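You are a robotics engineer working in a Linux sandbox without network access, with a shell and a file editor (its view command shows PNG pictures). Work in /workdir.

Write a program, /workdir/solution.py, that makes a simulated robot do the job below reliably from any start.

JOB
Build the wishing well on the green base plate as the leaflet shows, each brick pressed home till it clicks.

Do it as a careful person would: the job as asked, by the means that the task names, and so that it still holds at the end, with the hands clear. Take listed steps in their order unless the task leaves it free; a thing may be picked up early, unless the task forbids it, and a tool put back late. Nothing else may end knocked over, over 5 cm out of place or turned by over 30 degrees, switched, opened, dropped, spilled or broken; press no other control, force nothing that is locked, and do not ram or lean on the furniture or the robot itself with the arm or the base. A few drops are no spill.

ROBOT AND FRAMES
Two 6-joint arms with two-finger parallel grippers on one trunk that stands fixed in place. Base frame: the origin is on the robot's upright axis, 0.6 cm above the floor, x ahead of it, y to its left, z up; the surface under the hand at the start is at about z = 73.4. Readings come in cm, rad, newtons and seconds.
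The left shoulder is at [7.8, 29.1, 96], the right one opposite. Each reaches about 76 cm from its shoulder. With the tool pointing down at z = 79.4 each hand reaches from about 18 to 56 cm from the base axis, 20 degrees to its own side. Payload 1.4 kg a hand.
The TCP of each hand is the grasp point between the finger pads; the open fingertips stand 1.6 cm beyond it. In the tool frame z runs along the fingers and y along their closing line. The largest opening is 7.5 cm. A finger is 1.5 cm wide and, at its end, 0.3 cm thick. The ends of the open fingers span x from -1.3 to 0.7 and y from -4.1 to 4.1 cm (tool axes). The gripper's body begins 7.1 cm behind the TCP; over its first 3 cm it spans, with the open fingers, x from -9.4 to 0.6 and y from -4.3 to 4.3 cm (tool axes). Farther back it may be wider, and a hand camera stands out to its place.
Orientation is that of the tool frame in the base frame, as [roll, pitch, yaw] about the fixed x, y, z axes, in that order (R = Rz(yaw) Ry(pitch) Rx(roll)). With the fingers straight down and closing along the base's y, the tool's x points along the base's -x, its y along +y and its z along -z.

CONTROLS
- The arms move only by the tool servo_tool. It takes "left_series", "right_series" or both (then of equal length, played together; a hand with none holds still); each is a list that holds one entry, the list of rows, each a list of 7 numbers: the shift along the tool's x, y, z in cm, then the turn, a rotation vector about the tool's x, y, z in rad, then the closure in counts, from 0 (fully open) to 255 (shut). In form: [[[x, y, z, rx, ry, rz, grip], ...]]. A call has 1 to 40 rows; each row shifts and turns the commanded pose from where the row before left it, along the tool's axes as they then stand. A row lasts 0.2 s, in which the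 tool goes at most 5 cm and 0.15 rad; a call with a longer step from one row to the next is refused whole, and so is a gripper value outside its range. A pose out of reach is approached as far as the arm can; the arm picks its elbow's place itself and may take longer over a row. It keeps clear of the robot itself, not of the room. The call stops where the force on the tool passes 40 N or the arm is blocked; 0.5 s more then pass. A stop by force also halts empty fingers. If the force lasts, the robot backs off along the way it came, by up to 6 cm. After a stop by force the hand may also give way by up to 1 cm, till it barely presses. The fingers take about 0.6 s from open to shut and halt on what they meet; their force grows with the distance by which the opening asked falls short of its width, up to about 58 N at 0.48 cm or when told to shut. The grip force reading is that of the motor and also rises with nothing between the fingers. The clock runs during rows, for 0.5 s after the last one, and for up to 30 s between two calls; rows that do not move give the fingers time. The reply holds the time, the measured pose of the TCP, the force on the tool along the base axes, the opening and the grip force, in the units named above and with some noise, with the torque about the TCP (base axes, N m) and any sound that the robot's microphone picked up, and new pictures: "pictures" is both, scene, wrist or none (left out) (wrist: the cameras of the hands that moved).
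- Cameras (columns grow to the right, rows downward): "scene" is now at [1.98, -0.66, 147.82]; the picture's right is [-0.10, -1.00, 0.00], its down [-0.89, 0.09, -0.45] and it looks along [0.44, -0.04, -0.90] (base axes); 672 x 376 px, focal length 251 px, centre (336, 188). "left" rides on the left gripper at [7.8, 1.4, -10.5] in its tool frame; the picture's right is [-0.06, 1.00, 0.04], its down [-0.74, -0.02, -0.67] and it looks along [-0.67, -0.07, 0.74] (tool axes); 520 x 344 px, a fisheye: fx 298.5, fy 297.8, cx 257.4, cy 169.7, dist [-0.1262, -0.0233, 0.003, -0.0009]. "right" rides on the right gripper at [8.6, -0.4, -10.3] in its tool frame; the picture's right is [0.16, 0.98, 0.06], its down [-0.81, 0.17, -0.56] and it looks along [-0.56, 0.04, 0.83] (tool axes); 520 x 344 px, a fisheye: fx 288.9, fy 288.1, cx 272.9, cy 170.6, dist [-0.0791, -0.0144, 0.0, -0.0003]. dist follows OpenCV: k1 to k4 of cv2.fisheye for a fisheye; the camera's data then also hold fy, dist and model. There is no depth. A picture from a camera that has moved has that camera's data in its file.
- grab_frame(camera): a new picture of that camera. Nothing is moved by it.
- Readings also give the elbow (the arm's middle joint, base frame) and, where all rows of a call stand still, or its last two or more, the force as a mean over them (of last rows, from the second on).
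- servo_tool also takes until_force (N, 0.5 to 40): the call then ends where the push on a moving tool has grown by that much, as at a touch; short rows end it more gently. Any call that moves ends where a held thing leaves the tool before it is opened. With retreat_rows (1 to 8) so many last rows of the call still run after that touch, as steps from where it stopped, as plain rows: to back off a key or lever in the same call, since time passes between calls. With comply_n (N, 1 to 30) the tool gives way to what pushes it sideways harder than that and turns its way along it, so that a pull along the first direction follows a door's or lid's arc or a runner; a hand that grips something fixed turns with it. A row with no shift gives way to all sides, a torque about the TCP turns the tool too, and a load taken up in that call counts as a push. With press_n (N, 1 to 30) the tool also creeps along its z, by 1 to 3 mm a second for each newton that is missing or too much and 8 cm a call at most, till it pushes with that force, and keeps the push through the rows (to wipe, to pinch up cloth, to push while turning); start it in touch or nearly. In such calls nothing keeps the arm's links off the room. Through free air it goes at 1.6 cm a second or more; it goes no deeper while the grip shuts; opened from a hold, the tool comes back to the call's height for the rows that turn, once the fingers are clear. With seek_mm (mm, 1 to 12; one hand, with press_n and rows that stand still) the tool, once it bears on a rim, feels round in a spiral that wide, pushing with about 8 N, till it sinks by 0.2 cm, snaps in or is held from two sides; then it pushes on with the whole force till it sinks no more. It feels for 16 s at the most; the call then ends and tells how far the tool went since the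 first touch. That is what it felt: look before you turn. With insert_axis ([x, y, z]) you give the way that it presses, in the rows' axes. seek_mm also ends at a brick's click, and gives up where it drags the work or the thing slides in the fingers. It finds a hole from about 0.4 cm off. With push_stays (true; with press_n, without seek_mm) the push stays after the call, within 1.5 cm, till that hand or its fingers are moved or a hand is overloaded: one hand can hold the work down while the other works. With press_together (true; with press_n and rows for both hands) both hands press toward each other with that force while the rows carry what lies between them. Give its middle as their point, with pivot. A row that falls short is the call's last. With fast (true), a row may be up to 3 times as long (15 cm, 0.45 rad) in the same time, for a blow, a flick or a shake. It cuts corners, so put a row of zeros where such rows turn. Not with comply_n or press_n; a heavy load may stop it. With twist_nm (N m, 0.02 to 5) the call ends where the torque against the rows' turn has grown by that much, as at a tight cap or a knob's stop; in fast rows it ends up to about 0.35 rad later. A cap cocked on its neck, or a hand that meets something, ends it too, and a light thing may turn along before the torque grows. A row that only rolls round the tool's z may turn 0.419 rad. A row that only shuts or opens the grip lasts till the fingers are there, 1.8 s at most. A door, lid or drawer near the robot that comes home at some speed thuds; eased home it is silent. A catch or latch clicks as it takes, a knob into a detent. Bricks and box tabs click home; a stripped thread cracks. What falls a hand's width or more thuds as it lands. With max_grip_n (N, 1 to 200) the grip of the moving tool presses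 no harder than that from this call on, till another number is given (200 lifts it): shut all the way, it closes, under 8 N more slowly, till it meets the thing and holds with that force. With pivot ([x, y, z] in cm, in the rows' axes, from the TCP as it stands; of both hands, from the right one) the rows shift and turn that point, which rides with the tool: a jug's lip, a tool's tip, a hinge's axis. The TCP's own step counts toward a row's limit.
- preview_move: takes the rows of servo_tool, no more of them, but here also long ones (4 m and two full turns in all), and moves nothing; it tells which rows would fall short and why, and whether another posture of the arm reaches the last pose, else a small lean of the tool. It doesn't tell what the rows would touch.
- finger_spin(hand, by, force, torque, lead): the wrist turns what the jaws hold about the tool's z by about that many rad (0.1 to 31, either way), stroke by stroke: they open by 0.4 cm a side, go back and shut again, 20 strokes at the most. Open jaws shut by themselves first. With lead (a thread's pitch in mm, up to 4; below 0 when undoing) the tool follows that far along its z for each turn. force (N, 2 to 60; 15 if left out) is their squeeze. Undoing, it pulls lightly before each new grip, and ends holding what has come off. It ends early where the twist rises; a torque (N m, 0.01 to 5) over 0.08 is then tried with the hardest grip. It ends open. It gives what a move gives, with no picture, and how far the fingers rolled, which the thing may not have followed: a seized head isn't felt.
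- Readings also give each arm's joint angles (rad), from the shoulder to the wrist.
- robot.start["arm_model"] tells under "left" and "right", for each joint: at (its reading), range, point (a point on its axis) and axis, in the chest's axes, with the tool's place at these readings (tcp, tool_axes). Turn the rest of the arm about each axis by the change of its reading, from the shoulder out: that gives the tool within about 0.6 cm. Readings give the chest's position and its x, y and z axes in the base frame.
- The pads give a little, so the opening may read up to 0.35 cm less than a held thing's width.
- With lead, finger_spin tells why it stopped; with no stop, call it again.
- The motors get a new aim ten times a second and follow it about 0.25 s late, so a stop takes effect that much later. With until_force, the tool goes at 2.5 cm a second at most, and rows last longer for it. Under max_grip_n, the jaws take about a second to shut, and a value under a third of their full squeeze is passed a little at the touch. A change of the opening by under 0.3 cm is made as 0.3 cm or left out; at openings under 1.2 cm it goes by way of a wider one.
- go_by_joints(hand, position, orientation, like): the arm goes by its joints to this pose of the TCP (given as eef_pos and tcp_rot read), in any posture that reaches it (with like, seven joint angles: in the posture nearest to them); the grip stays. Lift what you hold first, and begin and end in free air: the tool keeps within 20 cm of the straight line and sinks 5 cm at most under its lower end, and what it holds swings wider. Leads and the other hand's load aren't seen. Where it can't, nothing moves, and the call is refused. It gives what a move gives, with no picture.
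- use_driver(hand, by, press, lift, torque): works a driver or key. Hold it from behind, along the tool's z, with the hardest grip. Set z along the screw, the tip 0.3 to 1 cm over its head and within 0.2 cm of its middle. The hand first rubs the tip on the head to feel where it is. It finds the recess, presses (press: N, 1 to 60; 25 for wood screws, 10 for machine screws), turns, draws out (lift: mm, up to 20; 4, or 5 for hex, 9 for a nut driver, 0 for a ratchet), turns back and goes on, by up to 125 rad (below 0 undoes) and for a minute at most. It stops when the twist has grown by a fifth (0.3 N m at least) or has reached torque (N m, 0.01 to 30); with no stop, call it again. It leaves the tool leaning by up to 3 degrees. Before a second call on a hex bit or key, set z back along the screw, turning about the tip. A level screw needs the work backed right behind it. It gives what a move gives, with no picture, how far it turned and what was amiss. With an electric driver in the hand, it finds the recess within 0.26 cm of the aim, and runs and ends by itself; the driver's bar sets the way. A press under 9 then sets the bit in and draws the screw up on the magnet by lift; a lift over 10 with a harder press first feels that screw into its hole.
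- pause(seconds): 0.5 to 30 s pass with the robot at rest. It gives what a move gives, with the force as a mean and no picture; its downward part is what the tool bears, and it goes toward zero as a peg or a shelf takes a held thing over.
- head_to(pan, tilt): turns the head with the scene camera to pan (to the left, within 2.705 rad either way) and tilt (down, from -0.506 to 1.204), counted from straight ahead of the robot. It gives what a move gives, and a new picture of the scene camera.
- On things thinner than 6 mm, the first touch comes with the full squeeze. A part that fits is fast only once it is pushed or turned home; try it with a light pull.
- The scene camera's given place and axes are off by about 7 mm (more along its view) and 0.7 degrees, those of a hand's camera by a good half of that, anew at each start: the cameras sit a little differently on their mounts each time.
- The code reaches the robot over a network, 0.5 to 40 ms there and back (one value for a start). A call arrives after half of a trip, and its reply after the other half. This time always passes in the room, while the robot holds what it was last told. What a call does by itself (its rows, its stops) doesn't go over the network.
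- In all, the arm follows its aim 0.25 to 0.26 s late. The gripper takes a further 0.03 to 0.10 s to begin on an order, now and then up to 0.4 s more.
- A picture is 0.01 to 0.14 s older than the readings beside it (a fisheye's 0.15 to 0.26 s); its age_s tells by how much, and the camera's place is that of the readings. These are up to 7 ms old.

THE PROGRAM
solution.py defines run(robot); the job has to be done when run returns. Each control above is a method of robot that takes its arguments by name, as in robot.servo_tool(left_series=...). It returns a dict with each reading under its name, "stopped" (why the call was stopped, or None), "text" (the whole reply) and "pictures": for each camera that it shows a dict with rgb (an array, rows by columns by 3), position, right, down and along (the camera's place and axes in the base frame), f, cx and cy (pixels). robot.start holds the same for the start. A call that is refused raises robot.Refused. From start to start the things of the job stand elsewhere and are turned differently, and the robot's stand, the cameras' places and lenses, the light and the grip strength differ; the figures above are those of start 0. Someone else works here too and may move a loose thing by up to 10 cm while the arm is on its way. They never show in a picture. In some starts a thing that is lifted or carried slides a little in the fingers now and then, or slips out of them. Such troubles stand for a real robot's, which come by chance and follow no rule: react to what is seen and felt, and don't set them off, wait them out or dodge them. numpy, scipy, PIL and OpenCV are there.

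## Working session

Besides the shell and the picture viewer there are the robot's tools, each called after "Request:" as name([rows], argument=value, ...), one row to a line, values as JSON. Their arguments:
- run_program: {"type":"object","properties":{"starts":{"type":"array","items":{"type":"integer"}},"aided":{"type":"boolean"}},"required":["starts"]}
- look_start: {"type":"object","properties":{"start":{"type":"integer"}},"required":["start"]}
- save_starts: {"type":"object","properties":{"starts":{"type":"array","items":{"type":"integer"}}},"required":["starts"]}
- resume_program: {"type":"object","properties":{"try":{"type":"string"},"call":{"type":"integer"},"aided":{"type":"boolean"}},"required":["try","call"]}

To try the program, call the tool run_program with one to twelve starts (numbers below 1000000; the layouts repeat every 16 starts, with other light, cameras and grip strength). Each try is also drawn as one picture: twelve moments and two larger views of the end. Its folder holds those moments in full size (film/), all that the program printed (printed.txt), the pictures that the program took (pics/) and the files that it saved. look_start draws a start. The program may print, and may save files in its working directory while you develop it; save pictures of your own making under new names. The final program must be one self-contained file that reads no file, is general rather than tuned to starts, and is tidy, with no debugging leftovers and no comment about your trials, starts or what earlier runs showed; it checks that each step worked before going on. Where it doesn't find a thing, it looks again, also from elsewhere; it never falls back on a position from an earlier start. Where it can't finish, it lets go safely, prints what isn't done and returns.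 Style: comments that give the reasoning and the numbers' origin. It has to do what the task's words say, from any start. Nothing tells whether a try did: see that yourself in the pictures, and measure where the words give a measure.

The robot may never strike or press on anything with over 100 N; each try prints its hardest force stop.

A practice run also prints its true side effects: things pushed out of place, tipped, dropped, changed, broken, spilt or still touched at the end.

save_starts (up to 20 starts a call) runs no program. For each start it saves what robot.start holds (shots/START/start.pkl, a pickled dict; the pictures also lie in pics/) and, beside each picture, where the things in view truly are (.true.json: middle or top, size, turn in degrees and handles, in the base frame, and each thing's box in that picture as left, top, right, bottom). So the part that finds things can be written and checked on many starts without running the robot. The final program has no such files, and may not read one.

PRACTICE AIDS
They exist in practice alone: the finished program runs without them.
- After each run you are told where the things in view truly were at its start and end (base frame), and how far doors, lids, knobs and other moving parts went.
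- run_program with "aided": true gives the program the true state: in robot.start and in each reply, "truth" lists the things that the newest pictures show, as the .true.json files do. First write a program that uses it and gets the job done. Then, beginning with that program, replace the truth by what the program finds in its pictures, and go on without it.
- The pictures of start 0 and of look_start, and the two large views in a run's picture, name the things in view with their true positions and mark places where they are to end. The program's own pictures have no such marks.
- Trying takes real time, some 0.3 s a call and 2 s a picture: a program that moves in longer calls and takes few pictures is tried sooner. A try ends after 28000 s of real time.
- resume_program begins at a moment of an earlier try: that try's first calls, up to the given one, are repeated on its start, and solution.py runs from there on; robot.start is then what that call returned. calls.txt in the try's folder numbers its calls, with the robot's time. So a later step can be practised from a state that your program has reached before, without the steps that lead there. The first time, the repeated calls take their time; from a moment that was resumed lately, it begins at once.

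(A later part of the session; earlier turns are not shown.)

```bash
cd /workdir; mkdir -p tmp; cat > tmp/list.py <<'E'
import json,glob,pickle,sys
for s in range(16):
    seen={}
    for c in ['scene','right','left']:
        for t in json.load(open(f'shots/{s}/pics/000_{c}.true.json'))['things']:
            seen[(t['name'],tuple(t.get('centre',t.get('top',[0]))))]=t
    d=pickle.load(open(f'shots/{s}/start.pkl','rb'))
    print('START',s,len(seen),d['left_eef_pos'],d['right_eef_pos'],d['head pan, tilt'],d['chest position'],d['pictures']['scene']['f'])
    for k,t in sorted(seen.items()):
        print('  ',t['name'],t.get('centre'),t['size'],t['yaw'],t['tilt'],t['foot_top_z'],[x for x in t if x not in('name','centre','size','yaw','tilt','foot_top_z','box')])
E
python3 tmp/list.py
python3 -c "
from PIL import Image
for j in range(4):
    W=Image.new('RGB',(672*2,376*2))
    for i in range(4):
        W.paste(Image.open(f'shots/{j*4+i}/pics/000_scene.png'),(672*(i%2),376*(i//2)))
    W.resize((2016,1128),Image.LANCZOS).save(f'tmp/sc{j}.png')
"
```

```text
START 0 16 [29.11, 16.34, 98.03] [31.4, -10.72, 95.34] [-0.099, 1.11] [-0.0, 0.0, 95.98] 250.9
   blue two-by-two building tile [46.9, -25.9, 74.2] [3.2, 3.2, 0.6] 93.0 0 [73.9, 74.5] []
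   brown two-by-six building plate [34.7, -25.7, 74.4] [9.6, 3.2, 1.1] 142.0 0 [73.9, 75.0] []
   green base plate [39.9, -12.0, 74.4] [12.8, 12.8, 1.1] 104.0 0 [73.9, 75.0] []
   grey two-by-six brick [39.0, -46.3, 75.1] [9.6, 3.2, 2.3] 16.0 0 [73.9, 76.2] []
   grey two-by-six brick [39.0, 10.8, 75.1] [9.6, 3.2, 2.3] -143.0 0 [73.9, 76.2] []
   grey two-by-two brick [42.6, 7.0, 75.1] [3.2, 3.2, 2.3] 121.0 0 [73.9, 76.2] []
   grey two-by-two brick [52.5, -23.0, 75.1] [3.2, 3.2, 2.3] 155.0 0 [73.9, 76.2] []
   pink round brick [31.0, 20.2, 75.1] [3.2, 3.2, 2.3] 69.0 0 [73.9, 76.2] []
   pink round brick [53.5, -30.9, 75.1] [3.2, 3.2, 2.3] 161.0 0 [73.9, 76.2] []
   purple two-by-two brick [49.1, 11.2, 75.1] [3.2, 3.2, 2.3] -43.0 0 [73.9, 76.2] []
   purple two-by-two sloped brick [24.1, 26.2, 74.6] [3.2, 3.2, 2.3] 130.0 0 [73.4, 75.7] []
   purple two-by-two sloped brick [35.6, 0.2, 75.1] [3.2, 3.2, 2.3] 19.0 0 [73.9, 76.2] []
   purple two-by-two sloped brick [43.8, 31.9, 74.6] [3.2, 3.2, 2.3] -135.0 0 [73.4, 75.7] []
   purple two-by-two sloped brick [50.8, 17.6, 75.1] [3.2, 3.2, 2.3] -24.0 0 [73.9, 76.2] []
   white round brick [23.6, 13.5, 74.6] [3.2, 3.2, 2.3] 141.0 0 [73.4, 75.7] []
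   white round brick [49.4, -3.3, 75.1] [3.2, 3.2, 2.3] -71.0 0 [73.9, 76.2] []
START 1 16 [31.06, 12.04, 96.64] [30.02, -14.62, 96.65] [-0.154, 1.047] [-0.0, 0.0, 96.01] 285.8
   blue two-by-two building tile [52.4, -28.1, 75.3] [3.2, 3.2, 0.6] -99.0 0 [75.0, 75.7] []
   brown two-by-six building plate [39.6, -30.9, 75.6] [9.6, 3.2, 1.1] -74.0 0 [75.0, 76.1] []
   green base plate [49.9, -16.6, 75.6] [12.8, 12.8, 1.1] 161.0 0 [75.0, 76.1] []
   grey two-by-six brick [41.8, -46.5, 76.2] [9.6, 3.2, 2.3] -71.0 0 [75.0, 77.4] []
   grey two-by-six brick [58.8, 14.8, 76.2] [9.6, 3.2, 2.3] -34.0 0 [75.0, 77.4] []
   grey two-by-two brick [48.2, -47.4, 76.2] [3.2, 3.2, 2.3] -70.0 0 [75.0, 77.4] []
   grey two-by-two brick [50.3, -4.2, 76.2] [3.2, 3.2, 2.3] 159.0 0 [75.0, 77.4] []
   pink round brick [58.8, -25.2, 76.2] [3.2, 3.2, 2.3] 133.0 0 [75.0, 77.4] []
   pink round brick [59.4, -0.2, 76.2] [3.2, 3.2, 2.3] 122.0 0 [75.0, 77.4] []
   purple two-by-two brick [51.3, 18.9, 76.2] [3.2, 3.2, 2.3] -53.0 0 [75.0, 77.4] []
   purple two-by-two sloped brick [30.0, -29.0, 75.7] [3.2, 3.2, 2.3] -54.0 0 [74.5, 76.9] []
   purple two-by-two sloped brick [33.1, -4.8, 75.7] [3.2, 3.2, 2.3] -151.0 0 [74.5, 76.9] []
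   purple two-by-two sloped brick [34.3, 25.9, 75.7] [3.2, 3.2, 2.3] -153.0 0 [74.5, 76.9] []
   purple two-by-two sloped brick [51.4, 26.9, 75.7] [3.2, 3.2, 2.3] 68.0 0 [74.5, 76.9] []
   white round brick [42.0, 12.2, 76.2] [3.2, 3.2, 2.3] -61.0 0 [75.0, 77.4] []
   white round brick [48.9, 11.0, 76.2] [3.2, 3.2, 2.3] 11.0 0 [75.0, 77.4] []
START 2 16 [35.28, 17.59, 95.41] [33.63, -51.27, 95.43] [-0.379, 1.054] [-0.01, 0.02, 96.0] 231.7
   blue two-by-two building tile [58.5, -26.1, 74.2] [3.2, 3.2, 0.6] -7.0 0 [73.8, 74.5] []
   brown two-by-six building plate [37.2, -31.1, 74.4] [9.6, 3.2, 1.1] 77.0 0 [73.8, 74.9] []
   green base plate [45.6, -13.9, 74.4] [12.8, 12.8, 1.1] 96.0 0 [73.8, 74.9] []
   grey two-by-six brick [32.5, 26.8, 74.5] [9.6, 3.2, 2.3] 25.0 0 [73.3, 75.7] []
   grey two-by-six brick [43.1, -48.4, 75.0] [9.6, 3.2, 2.3] 13.0 0 [73.8, 76.2] []
   grey two-by-two brick [30.7, -40.8, 74.5] [3.2, 3.2, 2.3] 155.0 0 [73.3, 75.7] []
   grey two-by-two brick [53.2, -34.7, 75.0] [3.2, 3.2, 2.3] -34.0 0 [73.8, 76.2] []
   pink round brick [55.4, -2.4, 75.0] [3.2, 3.2, 2.3] -137.0 0 [73.8, 76.2] []
   pink round brick [56.2, 8.1, 75.0] [3.2, 3.2, 2.3] 129.0 0 [73.8, 76.2] []
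   purple two-by-two brick [42.9, 7.3, 75.0] [3.2, 3.2, 2.3] -55.0 0 [73.8, 76.2] []
   purple two-by-two sloped brick [29.7, 19.6, 74.5] [3.2, 3.2, 2.3] -153.0 0 [73.3, 75.7] []
   purple two-by-two sloped brick [44.9, -29.8, 75.0] [3.2, 3.2, 2.3] -86.0 0 [73.8, 76.2] []
   purple two-by-two sloped brick [46.2, 0.2, 75.0] [3.2, 3.2, 2.3] -46.0 0 [73.8, 76.2] []
   purple two-by-two sloped brick [51.7, 20.6, 75.0] [3.2, 3.2, 2.3] -31.0 0 [73.8, 76.2] []
   white round brick [30.3, 7.0, 74.5] [3.2, 3.2, 2.3] 143.0 0 [73.3, 75.7] []
   white round brick [45.6, 15.7, 75.0] [3.2, 3.2, 2.3] 158.0 0 [73.8, 76.2] []
START 3 16 [31.72, 10.51, 96.43] [30.63, -13.12, 99.22] [-0.386, 1.101] [0.0, -0.0, 95.99] 243.4
   blue two-by-two building tile [41.4, -30.9, 75.2] [3.2, 3.2, 0.6] 47.0 0 [74.8, 75.5] []
   brown two-by-six building plate [28.1, -33.6, 75.4] [9.6, 3.2, 1.1] -91.0 0 [74.8, 75.9] []
   green base plate [33.0, -20.2, 75.4] [12.8, 12.8, 1.1] -1.0 0 [74.8, 75.9] []
   grey two-by-six brick [28.2, -46.9, 76.0] [9.6, 3.2, 2.3] 70.0 0 [74.8, 77.2] []
   grey two-by-six brick [43.1, 11.4, 76.0] [9.6, 3.2, 2.3] -106.0 0 [74.8, 77.2] []
   grey two-by-two brick [36.8, 9.8, 76.0] [3.2, 3.2, 2.3] 115.0 0 [74.8, 77.2] []
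   grey two-by-two brick [44.3, -16.1, 76.0] [3.2, 3.2, 2.3] -99.0 0 [74.8, 77.2] []
   pink round brick [47.2, -33.5, 76.0] [3.2, 3.2, 2.3] -35.0 0 [74.8, 77.2] []
   pink round brick [51.5, 5.9, 76.0] [3.2, 3.2, 2.3] 46.0 0 [74.8, 77.2] []
   purple two-by-two brick [37.9, 0.4, 76.0] [3.2, 3.2, 2.3] -9.0 0 [74.8, 77.2] []
   purple two-by-two sloped brick [24.3, 16.7, 75.5] [3.2, 3.2, 2.3] -158.0 0 [74.3, 76.7] []
   purple two-by-two sloped brick [31.5, -5.6, 76.0] [3.2, 3.2, 2.3] -133.0 0 [74.8, 77.2] []
   purple two-by-two sloped brick [34.3, -46.7, 76.0] [3.2, 3.2, 2.3] 2.0 0 [74.8, 77.2] []
   purple two-by-two sloped brick [41.6, 22.0, 75.5] [3.2, 3.2, 2.3] -92.0 0 [74.3, 76.7] []
   white round brick [41.0, -39.3, 76.0] [3.2, 3.2, 2.3] 156.0 0 [74.8, 77.2] []
   white round brick [52.1, 19.9, 75.5] [3.2, 3.2, 2.3] -37.0 0 [74.3, 76.7] []
START 4 16 [35.58, 16.85, 95.41] [27.35, -44.92, 95.23] [-0.075, 1.004] [-0.0, -0.01, 96.02] 268.7
   blue two-by-two building tile [65.4, -23.2, 74.3] [3.2, 3.2, 0.6] 12.0 0 [74.0, 74.6] []
   brown two-by-six building plate [49.3, -32.2, 74.5] [9.6, 3.2, 1.1] -73.0 0 [74.0, 75.0] []
   green base plate [53.6, -14.9, 74.5] [12.8, 12.8, 1.1] 99.0 0 [74.0, 75.0] []
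   grey two-by-six brick [53.9, 32.2, 74.6] [9.6, 3.2, 2.3] -107.0 0 [73.5, 75.8] []
   grey two-by-six brick [66.0, -41.8, 75.1] [9.6, 3.2, 2.3] -166.0 0 [74.0, 76.3] []
   grey two-by-two brick [47.3, -4.0, 75.1] [3.2, 3.2, 2.3] -80.0 0 [74.0, 76.3] []
   grey two-by-two brick [51.8, -44.6, 75.1] [3.2, 3.2, 2.3] 112.0 0 [74.0, 76.3] []
   pink round brick [48.4, 13.4, 75.1] [3.2, 3.2, 2.3] 70.0 0 [74.0, 76.3] []
   pink round brick [60.6, -31.3, 75.1] [3.2, 3.2, 2.3] -83.0 0 [74.0, 76.3] []
   purple two-by-two brick [64.6, -15.6, 75.1] [3.2, 3.2, 2.3] -155.0 0 [74.0, 76.3] []
   purple two-by-two sloped brick [46.3, 7.6, 75.1] [3.2, 3.2, 2.3] -104.0 0 [74.0, 76.3] []
   purple two-by-two sloped brick [57.4, -28.0, 75.1] [3.2, 3.2, 2.3] 37.0 0 [74.0, 76.3] []
   purple two-by-two sloped brick [59.8, 1.8, 75.1] [3.2, 3.2, 2.3] -166.0 0 [74.0, 76.3] []
   purple two-by-two sloped brick [63.2, 21.0, 75.1] [3.2, 3.2, 2.3] 126.0 0 [74.0, 76.3] []
   white round brick [41.1, 32.0, 74.6] [3.2, 3.2, 2.3] 35.0 0 [73.5, 75.8] []
   white round brick [45.2, 18.3, 75.1] [3.2, 3.2, 2.3] -57.0 0 [74.0, 76.3] []
START 5 16 [29.66, 15.1, 98.77] [27.82, -44.57, 95.16] [0.08, 0.906] [0.01, -0.0, 96.0] 228.7
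   blue two-by-two building tile [47.0, -27.5, 74.1] [3.2, 3.2, 0.6] -110.0 0 [73.8, 74.4] []
   brown two-by-six building plate [41.0, -32.9, 74.3] [9.6, 3.2, 1.1] -90.0 0 [73.8, 74.9] []
   green base plate [48.7, -16.4, 74.3] [12.8, 12.8, 1.1] 100.0 0 [73.8, 74.9] []
   grey two-by-six brick [40.6, -45.2, 75.0] [9.6, 3.2, 2.3] 98.0 0 [73.8, 76.1] []
   grey two-by-six brick [61.9, 6.9, 75.0] [9.6, 3.2, 2.3] 94.0 0 [73.8, 76.1] []
   grey two-by-two brick [48.8, -50.8, 75.0] [3.2, 3.2, 2.3] 180.0 0 [73.8, 76.1] []
   grey two-by-two brick [58.4, -4.1, 75.0] [3.2, 3.2, 2.3] 158.0 0 [73.8, 76.1] []
   pink round brick [49.6, -40.1, 75.0] [3.2, 3.2, 2.3] 38.0 0 [73.8, 76.1] []
   pink round brick [58.6, 19.6, 75.0] [3.2, 3.2, 2.3] -156.0 0 [73.8, 76.1] []
   purple two-by-two brick [35.2, 13.3, 74.5] [3.2, 3.2, 2.3] -73.0 0 [73.3, 75.6] []
   purple two-by-two sloped brick [33.2, 3.2, 74.5] [3.2, 3.2, 2.3] -165.0 0 [73.3, 75.6] []
   purple two-by-two sloped brick [46.4, 10.9, 75.0] [3.2, 3.2, 2.3] 12.0 0 [73.8, 76.1] []
   purple two-by-two sloped brick [48.5, 17.6, 75.0] [3.2, 3.2, 2.3] 76.0 0 [73.8, 76.1] []
   purple two-by-two sloped brick [51.3, -0.3, 75.0] [3.2, 3.2, 2.3] 25.0 0 [73.8, 76.1] []
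   white round brick [39.5, 28.7, 74.5] [3.2, 3.2, 2.3] 25.0 0 [73.3, 75.6] []
   white round brick [60.1, -22.2, 75.0] [3.2, 3.2, 2.3] 170.0 0 [73.8, 76.1] []
START 6 16 [30.65, 24.9, 100.73] [29.96, -39.6, 95.72] [-0.117, 1.063] [0.0, -0.0, 96.01] 242.6
   blue two-by-two building tile [57.2, -10.5, 74.8] [3.2, 3.2, 0.6] 21.0 0 [74.5, 75.2] []
   brown two-by-six building plate [41.0, -26.4, 75.0] [9.6, 3.2, 1.1] -81.0 0 [74.5, 75.6] []
   green base plate [44.6, -6.3, 75.0] [12.8, 12.8, 1.1] 110.0 0 [74.5, 75.6] []
   grey two-by-six brick [40.9, 20.1, 75.7] [9.6, 3.2, 2.3] 20.0 0 [74.5, 76.9] []
   grey two-by-six brick [56.7, -33.0, 75.7] [9.6, 3.2, 2.3] -130.0 0 [74.5, 76.9] []
   grey two-by-two brick [48.1, -35.8, 75.7] [3.2, 3.2, 2.3] -26.0 0 [74.5, 76.9] []
   grey two-by-two brick [59.9, -22.7, 75.7] [3.2, 3.2, 2.3] -137.0 0 [74.5, 76.9] []
   pink round brick [38.3, 9.3, 75.7] [3.2, 3.2, 2.3] 120.0 0 [74.5, 76.9] []
   pink round brick [54.2, 20.6, 75.7] [3.2, 3.2, 2.3] -154.0 0 [74.5, 76.9] []
   purple two-by-two brick [39.9, 27.7, 75.7] [3.2, 3.2, 2.3] -87.0 0 [74.5, 76.9] []
   purple two-by-two sloped brick [30.9, 37.2, 75.2] [3.2, 3.2, 2.3] 39.0 0 [74.0, 76.4] []
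   purple two-by-two sloped brick [49.7, -18.8, 75.7] [3.2, 3.2, 2.3] 13.0 0 [74.5, 76.9] []
   purple two-by-two sloped brick [56.0, 11.8, 75.7] [3.2, 3.2, 2.3] -157.0 0 [74.5, 76.9] []
   purple two-by-two sloped brick [57.6, 5.7, 75.7] [3.2, 3.2, 2.3] -27.0 0 [74.5, 76.9] []
   white round brick [27.7, 21.2, 75.2] [3.2, 3.2, 2.3] 102.0 0 [74.0, 76.4] []
   white round brick [28.8, 15.1, 75.2] [3.2, 3.2, 2.3] -105.0 0 [74.0, 76.4] []
START 7 16 [31.04, 12.1, 96.33] [24.87, -47.65, 99.34] [-0.244, 1.056] [-0.0, 0.0, 96.0] 252.6
   blue two-by-two building tile [52.9, -29.3, 75.0] [3.2, 3.2, 0.6] 84.0 0 [74.7, 75.4] []
   brown two-by-six building plate [38.5, -32.0, 75.3] [9.6, 3.2, 1.1] -84.0 0 [74.7, 75.8] []
   green base plate [47.0, -15.1, 75.3] [12.8, 12.8, 1.1] 22.0 0 [74.7, 75.8] []
   grey two-by-six brick [37.2, -46.6, 75.9] [9.6, 3.2, 2.3] 90.0 0 [74.7, 77.1] []
   grey two-by-six brick [56.3, 25.7, 75.4] [9.6, 3.2, 2.3] -1.0 0 [74.2, 76.6] []
   grey two-by-two brick [31.3, -42.1, 75.4] [3.2, 3.2, 2.3] 13.0 0 [74.2, 76.6] []
   grey two-by-two brick [44.4, 18.9, 75.9] [3.2, 3.2, 2.3] 104.0 0 [74.7, 77.1] []
   pink round brick [42.3, 0.4, 75.9] [3.2, 3.2, 2.3] 111.0 0 [74.7, 77.1] []
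   pink round brick [61.4, 15.5, 75.9] [3.2, 3.2, 2.3] 167.0 0 [74.7, 77.1] []
   purple two-by-two brick [43.1, 28.5, 75.4] [3.2, 3.2, 2.3] -39.0 0 [74.2, 76.6] []
   purple two-by-two sloped brick [36.9, 20.6, 75.4] [3.2, 3.2, 2.3] -28.0 0 [74.2, 76.6] []
   purple two-by-two sloped brick [44.3, -30.2, 75.9] [3.2, 3.2, 2.3] 55.0 0 [74.7, 77.1] []
   purple two-by-two sloped brick [50.8, -0.1, 75.9] [3.2, 3.2, 2.3] -18.0 0 [74.7, 77.1] []
   purple two-by-two sloped brick [63.3, 3.2, 75.9] [3.2, 3.2, 2.3] -69.0 0 [74.7, 77.1] []
   white round brick [42.6, 9.0, 75.9] [3.2, 3.2, 2.3] -51.0 0 [74.7, 77.1] []
   white round brick [53.5, -42.1, 75.9] [3.2, 3.2, 2.3] 14.0 0 [74.7, 77.1] []
START 8 16 [30.6, 24.31, 101.92] [29.13, -41.88, 96.46] [-0.056, 1.141] [0.02, -0.01, 95.99] 274.5
   blue two-by-two building tile [48.3, -12.7, 75.5] [3.2, 3.2, 0.6] -159.0 0 [75.2, 75.8] []
   brown two-by-six building plate [36.2, -8.6, 75.7] [9.6, 3.2, 1.1] -163.0 0 [75.2, 76.3] []
   green base plate [38.7, 4.9, 75.7] [12.8, 12.8, 1.1] 83.0 0 [75.2, 76.3] []
   grey two-by-six brick [38.9, -29.7, 76.4] [9.6, 3.2, 2.3] -20.0 0 [75.2, 77.5] []
   grey two-by-six brick [47.2, 28.8, 76.4] [9.6, 3.2, 2.3] 178.0 0 [75.2, 77.5] []
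   grey two-by-two brick [37.8, 23.5, 76.4] [3.2, 3.2, 2.3] -67.0 0 [75.2, 77.5] []
   grey two-by-two brick [42.8, 18.2, 76.4] [3.2, 3.2, 2.3] 44.0 0 [75.2, 77.5] []
   pink round brick [44.2, -23.8, 76.4] [3.2, 3.2, 2.3] 162.0 0 [75.2, 77.5] []
   pink round brick [50.1, 11.2, 76.4] [3.2, 3.2, 2.3] 108.0 0 [75.2, 77.5] []
   purple two-by-two brick [24.2, 36.0, 75.9] [3.2, 3.2, 2.3] 138.0 0 [74.7, 77.0] []
   purple two-by-two sloped brick [23.4, 28.6, 75.9] [3.2, 3.2, 2.3] -32.0 0 [74.7, 77.0] []
   purple two-by-two sloped brick [26.3, -19.8, 75.9] [3.2, 3.2, 2.3] -16.0 0 [74.7, 77.0] []
   purple two-by-two sloped brick [27.1, 0.3, 75.9] [3.2, 3.2, 2.3] 156.0 0 [74.7, 77.0] []
   purple two-by-two sloped brick [51.8, -2.7, 76.4] [3.2, 3.2, 2.3] 168.0 0 [75.2, 77.5] []
   white round brick [32.0, 31.4, 76.4] [3.2, 3.2, 2.3] 15.0 0 [75.2, 77.5] []
   white round brick [39.8, 35.7, 76.4] [3.2, 3.2, 2.3] -30.0 0 [75.2, 77.5] []
START 9 16 [32.49, 22.24, 100.06] [28.66, -42.87, 102.09] [-0.145, 1.079] [-0.02, 0.01, 95.99] 238.4
   blue two-by-two building tile [53.6, -21.5, 75.3] [3.2, 3.2, 0.6] -54.0 0 [75.0, 75.6] []
   brown two-by-six building plate [34.7, -26.8, 75.5] [9.6, 3.2, 1.1] -109.0 0 [75.0, 76.0] []
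   green base plate [41.8, -11.8, 75.5] [12.8, 12.8, 1.1] -79.0 0 [75.0, 76.0] []
   grey two-by-six brick [47.7, -38.7, 76.1] [9.6, 3.2, 2.3] -72.0 0 [75.0, 77.3] []
   grey two-by-six brick [55.9, 15.7, 76.1] [9.6, 3.2, 2.3] 41.0 0 [75.0, 77.3] []
   grey two-by-two brick [52.7, -29.9, 76.1] [3.2, 3.2, 2.3] -179.0 0 [75.0, 77.3] []
   grey two-by-two brick [53.1, -0.3, 76.1] [3.2, 3.2, 2.3] -16.0 0 [75.0, 77.3] []
   pink round brick [45.2, -22.9, 76.1] [3.2, 3.2, 2.3] 17.0 0 [75.0, 77.3] []
   pink round brick [53.8, -6.8, 76.1] [3.2, 3.2, 2.3] 173.0 0 [75.0, 77.3] []
   purple two-by-two brick [33.6, -40.9, 76.1] [3.2, 3.2, 2.3] -73.0 0 [75.0, 77.3] []
   purple two-by-two sloped brick [30.5, 15.4, 75.6] [3.2, 3.2, 2.3] 102.0 0 [74.5, 76.8] []
   purple two-by-two sloped brick [30.9, 5.5, 75.6] [3.2, 3.2, 2.3] -129.0 0 [74.5, 76.8] []
   purple two-by-two sloped brick [39.7, 20.8, 76.1] [3.2, 3.2, 2.3] 129.0 0 [75.0, 77.3] []
   purple two-by-two sloped brick [46.4, 23.9, 76.1] [3.2, 3.2, 2.3] 168.0 0 [75.0, 77.3] []
   white round brick [32.1, 27.0, 75.6] [3.2, 3.2, 2.3] 177.0 0 [74.5, 76.8] []
   white round brick [57.6, 30.6, 75.6] [3.2, 3.2, 2.3] 156.0 0 [74.5, 76.8] []
START 10 16 [32.13, 22.96, 101.77] [29.9, -40.28, 94.99] [0.04, 1.072] [0.0, 0.01, 96.01] 302.4
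   blue two-by-two building tile [48.8, -13.5, 74.1] [3.2, 3.2, 0.6] -102.0 0 [73.8, 74.4] []
   brown two-by-six building plate [41.3, -10.8, 74.3] [9.6, 3.2, 1.1] -11.0 0 [73.8, 74.8] []
   green base plate [45.9, 2.4, 74.3] [12.8, 12.8, 1.1] -116.0 0 [73.8, 74.8] []
   grey two-by-six brick [53.1, -27.7, 74.9] [9.6, 3.2, 2.3] 160.0 0 [73.8, 76.1] []
   grey two-by-six brick [53.5, 34.0, 74.9] [9.6, 3.2, 2.3] 16.0 0 [73.8, 76.1] []
   grey two-by-two brick [47.2, 27.0, 74.9] [3.2, 3.2, 2.3] -179.0 0 [73.8, 76.1] []
   grey two-by-two brick [53.0, 13.2, 74.9] [3.2, 3.2, 2.3] -6.0 0 [73.8, 76.1] []
   pink round brick [49.1, -20.9, 74.9] [3.2, 3.2, 2.3] 165.0 0 [73.8, 76.1] []
   pink round brick [57.8, 14.0, 74.9] [3.2, 3.2, 2.3] 33.0 0 [73.8, 76.1] []
   purple two-by-two brick [30.2, 21.1, 74.4] [3.2, 3.2, 2.3] -66.0 0 [73.3, 75.6] []
   purple two-by-two sloped brick [37.3, -29.7, 74.9] [3.2, 3.2, 2.3] -14.0 0 [73.8, 76.1] []
   purple two-by-two sloped brick [38.1, 44.7, 74.4] [3.2, 3.2, 2.3] 151.0 0 [73.3, 75.6] []
   purple two-by-two sloped brick [38.3, 12.4, 74.9] [3.2, 3.2, 2.3] -153.0 0 [73.8, 76.1] []
   purple two-by-two sloped brick [54.3, -13.7, 74.9] [3.2, 3.2, 2.3] 109.0 0 [73.8, 76.1] []
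   white round brick [30.3, 33.9, 74.4] [3.2, 3.2, 2.3] 90.0 0 [73.3, 75.6] []
   white round brick [31.5, 40.7, 74.4] [3.2, 3.2, 2.3] 130.0 0 [73.3, 75.6] []
START 11 16 [29.36, 26.34, 97.4] [29.85, -40.08, 94.88] [0.119, 1.08] [-0.01, -0.0, 95.99] 292.0
   blue two-by-two building tile [50.0, -7.1, 73.9] [3.2, 3.2, 0.6] 139.0 0 [73.6, 74.2] []
   brown two-by-six building plate [40.5, -13.2, 74.1] [9.6, 3.2, 1.1] -145.0 0 [73.6, 74.7] []
   green base plate [42.2, 2.6, 74.1] [12.8, 12.8, 1.1] 17.0 0 [73.6, 74.7] []
   grey two-by-six brick [39.1, 36.0, 74.8] [9.6, 3.2, 2.3] -178.0 0 [73.6, 75.9] []
   grey two-by-six brick [50.7, -26.6, 74.8] [9.6, 3.2, 2.3] 173.0 0 [73.6, 75.9] []
   grey two-by-two brick [53.6, 30.4, 74.8] [3.2, 3.2, 2.3] 113.0 0 [73.6, 75.9] []
   grey two-by-two brick [56.5, 5.5, 74.8] [3.2, 3.2, 2.3] 10.0 0 [73.6, 75.9] []
   pink round brick [34.2, 25.7, 74.8] [3.2, 3.2, 2.3] -111.0 0 [73.6, 75.9] []
   pink round brick [38.3, -31.0, 74.8] [3.2, 3.2, 2.3] 147.0 0 [73.6, 75.9] []
   purple two-by-two brick [42.6, 46.5, 74.3] [3.2, 3.2, 2.3] 156.0 0 [73.1, 75.4] []
   purple two-by-two sloped brick [26.6, 31.6, 74.3] [3.2, 3.2, 2.3] 165.0 0 [73.1, 75.4] []
   purple two-by-two sloped brick [27.7, 20.4, 74.3] [3.2, 3.2, 2.3] -86.0 0 [73.1, 75.4] []
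   purple two-by-two sloped brick [29.4, -16.5, 74.3] [3.2, 3.2, 2.3] -85.0 0 [73.1, 75.4] []
   purple two-by-two sloped brick [51.2, -13.1, 74.8] [3.2, 3.2, 2.3] -36.0 0 [73.6, 75.9] []
   white round brick [25.7, 44.5, 74.3] [3.2, 3.2, 2.3] -92.0 0 [73.1, 75.4] []
   white round brick [40.9, 28.4, 74.8] [3.2, 3.2, 2.3] 44.0 0 [73.6, 75.9] []
START 12 16 [30.37, 13.92, 95.79] [30.69, -13.08, 95.83] [-0.024, 1.094] [0.01, -0.01, 96.0] 297.7
   blue two-by-two building tile [49.1, -18.5, 74.6] [3.2, 3.2, 0.6] -161.0 0 [74.3, 74.9] []
   brown two-by-six building plate [29.6, -23.1, 74.8] [9.6, 3.2, 1.1] -103.0 0 [74.3, 75.3] []
   green base plate [37.8, -7.3, 74.8] [12.8, 12.8, 1.1] 25.0 0 [74.3, 75.3] []
   grey two-by-six brick [27.7, -34.8, 75.4] [9.6, 3.2, 2.3] 82.0 0 [74.3, 76.6] []
   grey two-by-six brick [47.7, 19.6, 75.4] [9.6, 3.2, 2.3] 108.0 0 [74.3, 76.6] []
   grey two-by-two brick [42.6, 11.3, 75.4] [3.2, 3.2, 2.3] -48.0 0 [74.3, 76.6] []
   grey two-by-two brick [52.5, 20.4, 75.4] [3.2, 3.2, 2.3] -145.0 0 [74.3, 76.6] []
   pink round brick [38.5, -23.3, 75.4] [3.2, 3.2, 2.3] 177.0 0 [74.3, 76.6] []
   pink round brick [49.7, -2.2, 75.4] [3.2, 3.2, 2.3] -87.0 0 [74.3, 76.6] []
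   purple two-by-two brick [27.7, 34.4, 74.9] [3.2, 3.2, 2.3] 59.0 0 [73.8, 76.1] []
   purple two-by-two sloped brick [33.4, -36.7, 75.4] [3.2, 3.2, 2.3] 147.0 0 [74.3, 76.6] []
   purple two-by-two sloped brick [34.7, 8.9, 75.4] [3.2, 3.2, 2.3] -151.0 0 [74.3, 76.6] []
   purple two-by-two sloped brick [37.7, 16.2, 75.4] [3.2, 3.2, 2.3] -57.0 0 [74.3, 76.6] []
   purple two-by-two sloped brick [39.9, -29.1, 75.4] [3.2, 3.2, 2.3] -76.0 0 [74.3, 76.6] []
   white round brick [25.3, 15.0, 74.9] [3.2, 3.2, 2.3] -24.0 0 [73.8, 76.1] []
   white round brick [25.6, 23.1, 74.9] [3.2, 3.2, 2.3] 50.0 0 [73.8, 76.1] []
START 13 16 [27.0, 4.57, 95.35] [33.38, -20.84, 95.32] [-0.227, 1.077] [-0.02, 0.01, 95.99] 266.0
   blue two-by-two building tile [52.2, -34.4, 74.1] [3.2, 3.2, 0.6] -179.0 0 [73.7, 74.4] []
   brown two-by-six building plate [36.9, -33.7, 74.3] [9.6, 3.2, 1.1] -109.0 0 [73.7, 74.8] []
   green base plate [39.8, -19.9, 74.3] [12.8, 12.8, 1.1] 85.0 0 [73.7, 74.8] []
   grey two-by-six brick [36.6, -52.6, 74.9] [9.6, 3.2, 2.3] 2.0 0 [73.7, 76.1] []
   grey two-by-six brick [54.6, 12.3, 74.9] [9.6, 3.2, 2.3] 173.0 0 [73.7, 76.1] []
   grey two-by-two brick [52.2, -5.4, 74.9] [3.2, 3.2, 2.3] -172.0 0 [73.7, 76.1] []
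   grey two-by-two brick [55.5, -12.9, 74.9] [3.2, 3.2, 2.3] 2.0 0 [73.7, 76.1] []
   pink round brick [37.5, -47.0, 74.9] [3.2, 3.2, 2.3] -36.0 0 [73.7, 76.1] []
   pink round brick [45.9, 8.4, 74.9] [3.2, 3.2, 2.3] -134.0 0 [73.7, 76.1] []
   purple two-by-two brick [31.4, 6.5, 74.4] [3.2, 3.2, 2.3] 106.0 0 [73.2, 75.6] []
   purple two-by-two sloped brick [27.2, -41.3, 74.4] [3.2, 3.2, 2.3] -160.0 0 [73.2, 75.6] []
   purple two-by-two sloped brick [30.1, -3.8, 74.4] [3.2, 3.2, 2.3] 30.0 0 [73.2, 75.6] []
   purple two-by-two sloped brick [31.9, 14.4, 74.4] [3.2, 3.2, 2.3] -14.0 0 [73.2, 75.6] []
   purple two-by-two sloped brick [45.2, 21.8, 74.4] [3.2, 3.2, 2.3] -149.0 0 [73.2, 75.6] []
   white round brick [33.5, 25.1, 74.4] [3.2, 3.2, 2.3] -162.0 0 [73.2, 75.6] []
   white round brick [52.7, -25.4, 74.9] [3.2, 3.2, 2.3] -76.0 0 [73.7, 76.1] []
START 14 16 [31.0, 12.28, 100.24] [25.22, -47.34, 99.2] [-0.218, 1.018] [0.01, 0.01, 96.01] 310.6
   blue two-by-two building tile [66.0, -34.1, 74.1] [3.2, 3.2, 0.6] 0.0 0 [73.7, 74.4] []
   brown two-by-six building plate [47.9, -30.9, 74.3] [9.6, 3.2, 1.1] -101.0 0 [73.7, 74.8] []
   green base plate [51.7, -16.7, 74.3] [12.8, 12.8, 1.1] 81.0 0 [73.7, 74.8] []
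   grey two-by-six brick [50.9, 9.7, 74.9] [9.6, 3.2, 2.3] -143.0 0 [73.7, 76.1] []
   grey two-by-six brick [61.0, -47.4, 74.9] [9.6, 3.2, 2.3] 92.0 0 [73.7, 76.1] []
   grey two-by-two brick [49.7, -5.6, 74.9] [3.2, 3.2, 2.3] 151.0 0 [73.7, 76.1] []
   grey two-by-two brick [63.1, 1.3, 74.9] [3.2, 3.2, 2.3] -152.0 0 [73.7, 76.1] []
   pink round brick [67.8, -7.6, 74.9] [3.2, 3.2, 2.3] -141.0 0 [73.7, 76.1] []
   pink round brick [68.5, 8.0, 74.9] [3.2, 3.2, 2.3] -178.0 0 [73.7, 76.1] []
   purple two-by-two brick [48.9, 14.5, 74.9] [3.2, 3.2, 2.3] 108.0 0 [73.7, 76.1] []
   purple two-by-two sloped brick [39.1, -40.1, 74.4] [3.2, 3.2, 2.3] 115.0 0 [73.2, 75.6] []
   purple two-by-two sloped brick [50.7, 24.3, 74.4] [3.2, 3.2, 2.3] 127.0 0 [73.2, 75.6] []
   purple two-by-two sloped brick [51.6, -50.9, 74.9] [3.2, 3.2, 2.3] -165.0 0 [73.7, 76.1] []
   purple two-by-two sloped brick [64.1, -25.5, 74.9] [3.2, 3.2, 2.3] -145.0 0 [73.7, 76.1] []
   white round brick [39.5, 12.0, 74.4] [3.2, 3.2, 2.3] 106.0 0 [73.2, 75.6] []
   white round brick [61.6, 25.4, 74.4] [3.2, 3.2, 2.3] 100.0 0 [73.2, 75.6] []
START 15 16 [29.82, 40.18, 95.27] [31.37, -36.13, 95.06] [0.096, 1.089] [0.02, 0.0, 95.99] 260.0
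   blue two-by-two building tile [41.6, -9.4, 74.1] [3.2, 3.2, 0.6] 107.0 0 [73.8, 74.4] []
   brown two-by-six building plate [36.8, -11.8, 74.3] [9.6, 3.2, 1.1] -90.0 0 [73.8, 74.8] []
   green base plate [39.7, 3.2, 74.3] [12.8, 12.8, 1.1] 104.0 0 [73.8, 74.8] []
   grey two-by-six brick [39.7, -25.9, 75.0] [9.6, 3.2, 2.3] -77.0 0 [73.8, 76.1] []
   grey two-by-six brick [48.6, 29.0, 75.0] [9.6, 3.2, 2.3] 136.0 0 [73.8, 76.1] []
   grey two-by-two brick [31.3, 37.8, 75.0] [3.2, 3.2, 2.3] -180.0 0 [73.8, 76.1] []
   grey two-by-two brick [55.9, -19.1, 75.0] [3.2, 3.2, 2.3] 40.0 0 [73.8, 76.1] []
   pink round brick [35.8, 15.0, 75.0] [3.2, 3.2, 2.3] 129.0 0 [73.8, 76.1] []
   pink round brick [47.5, 21.7, 75.0] [3.2, 3.2, 2.3] -132.0 0 [73.8, 76.1] []
   purple two-by-two brick [53.2, 11.5, 75.0] [3.2, 3.2, 2.3] -30.0 0 [73.8, 76.1] []
   purple two-by-two sloped brick [24.6, 33.4, 74.5] [3.2, 3.2, 2.3] -25.0 0 [73.3, 75.6] []
   purple two-by-two sloped brick [26.7, 45.5, 74.5] [3.2, 3.2, 2.3] 79.0 0 [73.3, 75.6] []
   purple two-by-two sloped brick [49.5, -13.8, 75.0] [3.2, 3.2, 2.3] -52.0 0 [73.8, 76.1] []
   purple two-by-two sloped brick [53.0, -1.2, 75.0] [3.2, 3.2, 2.3] 162.0 0 [73.8, 76.1] []
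   white round brick [37.5, 49.6, 74.5] [3.2, 3.2, 2.3] -94.0 0 [73.3, 75.6] []
   white round brick [42.2, 35.6, 75.0] [3.2, 3.2, 2.3] 103.0 0 [73.8, 76.1] []
```

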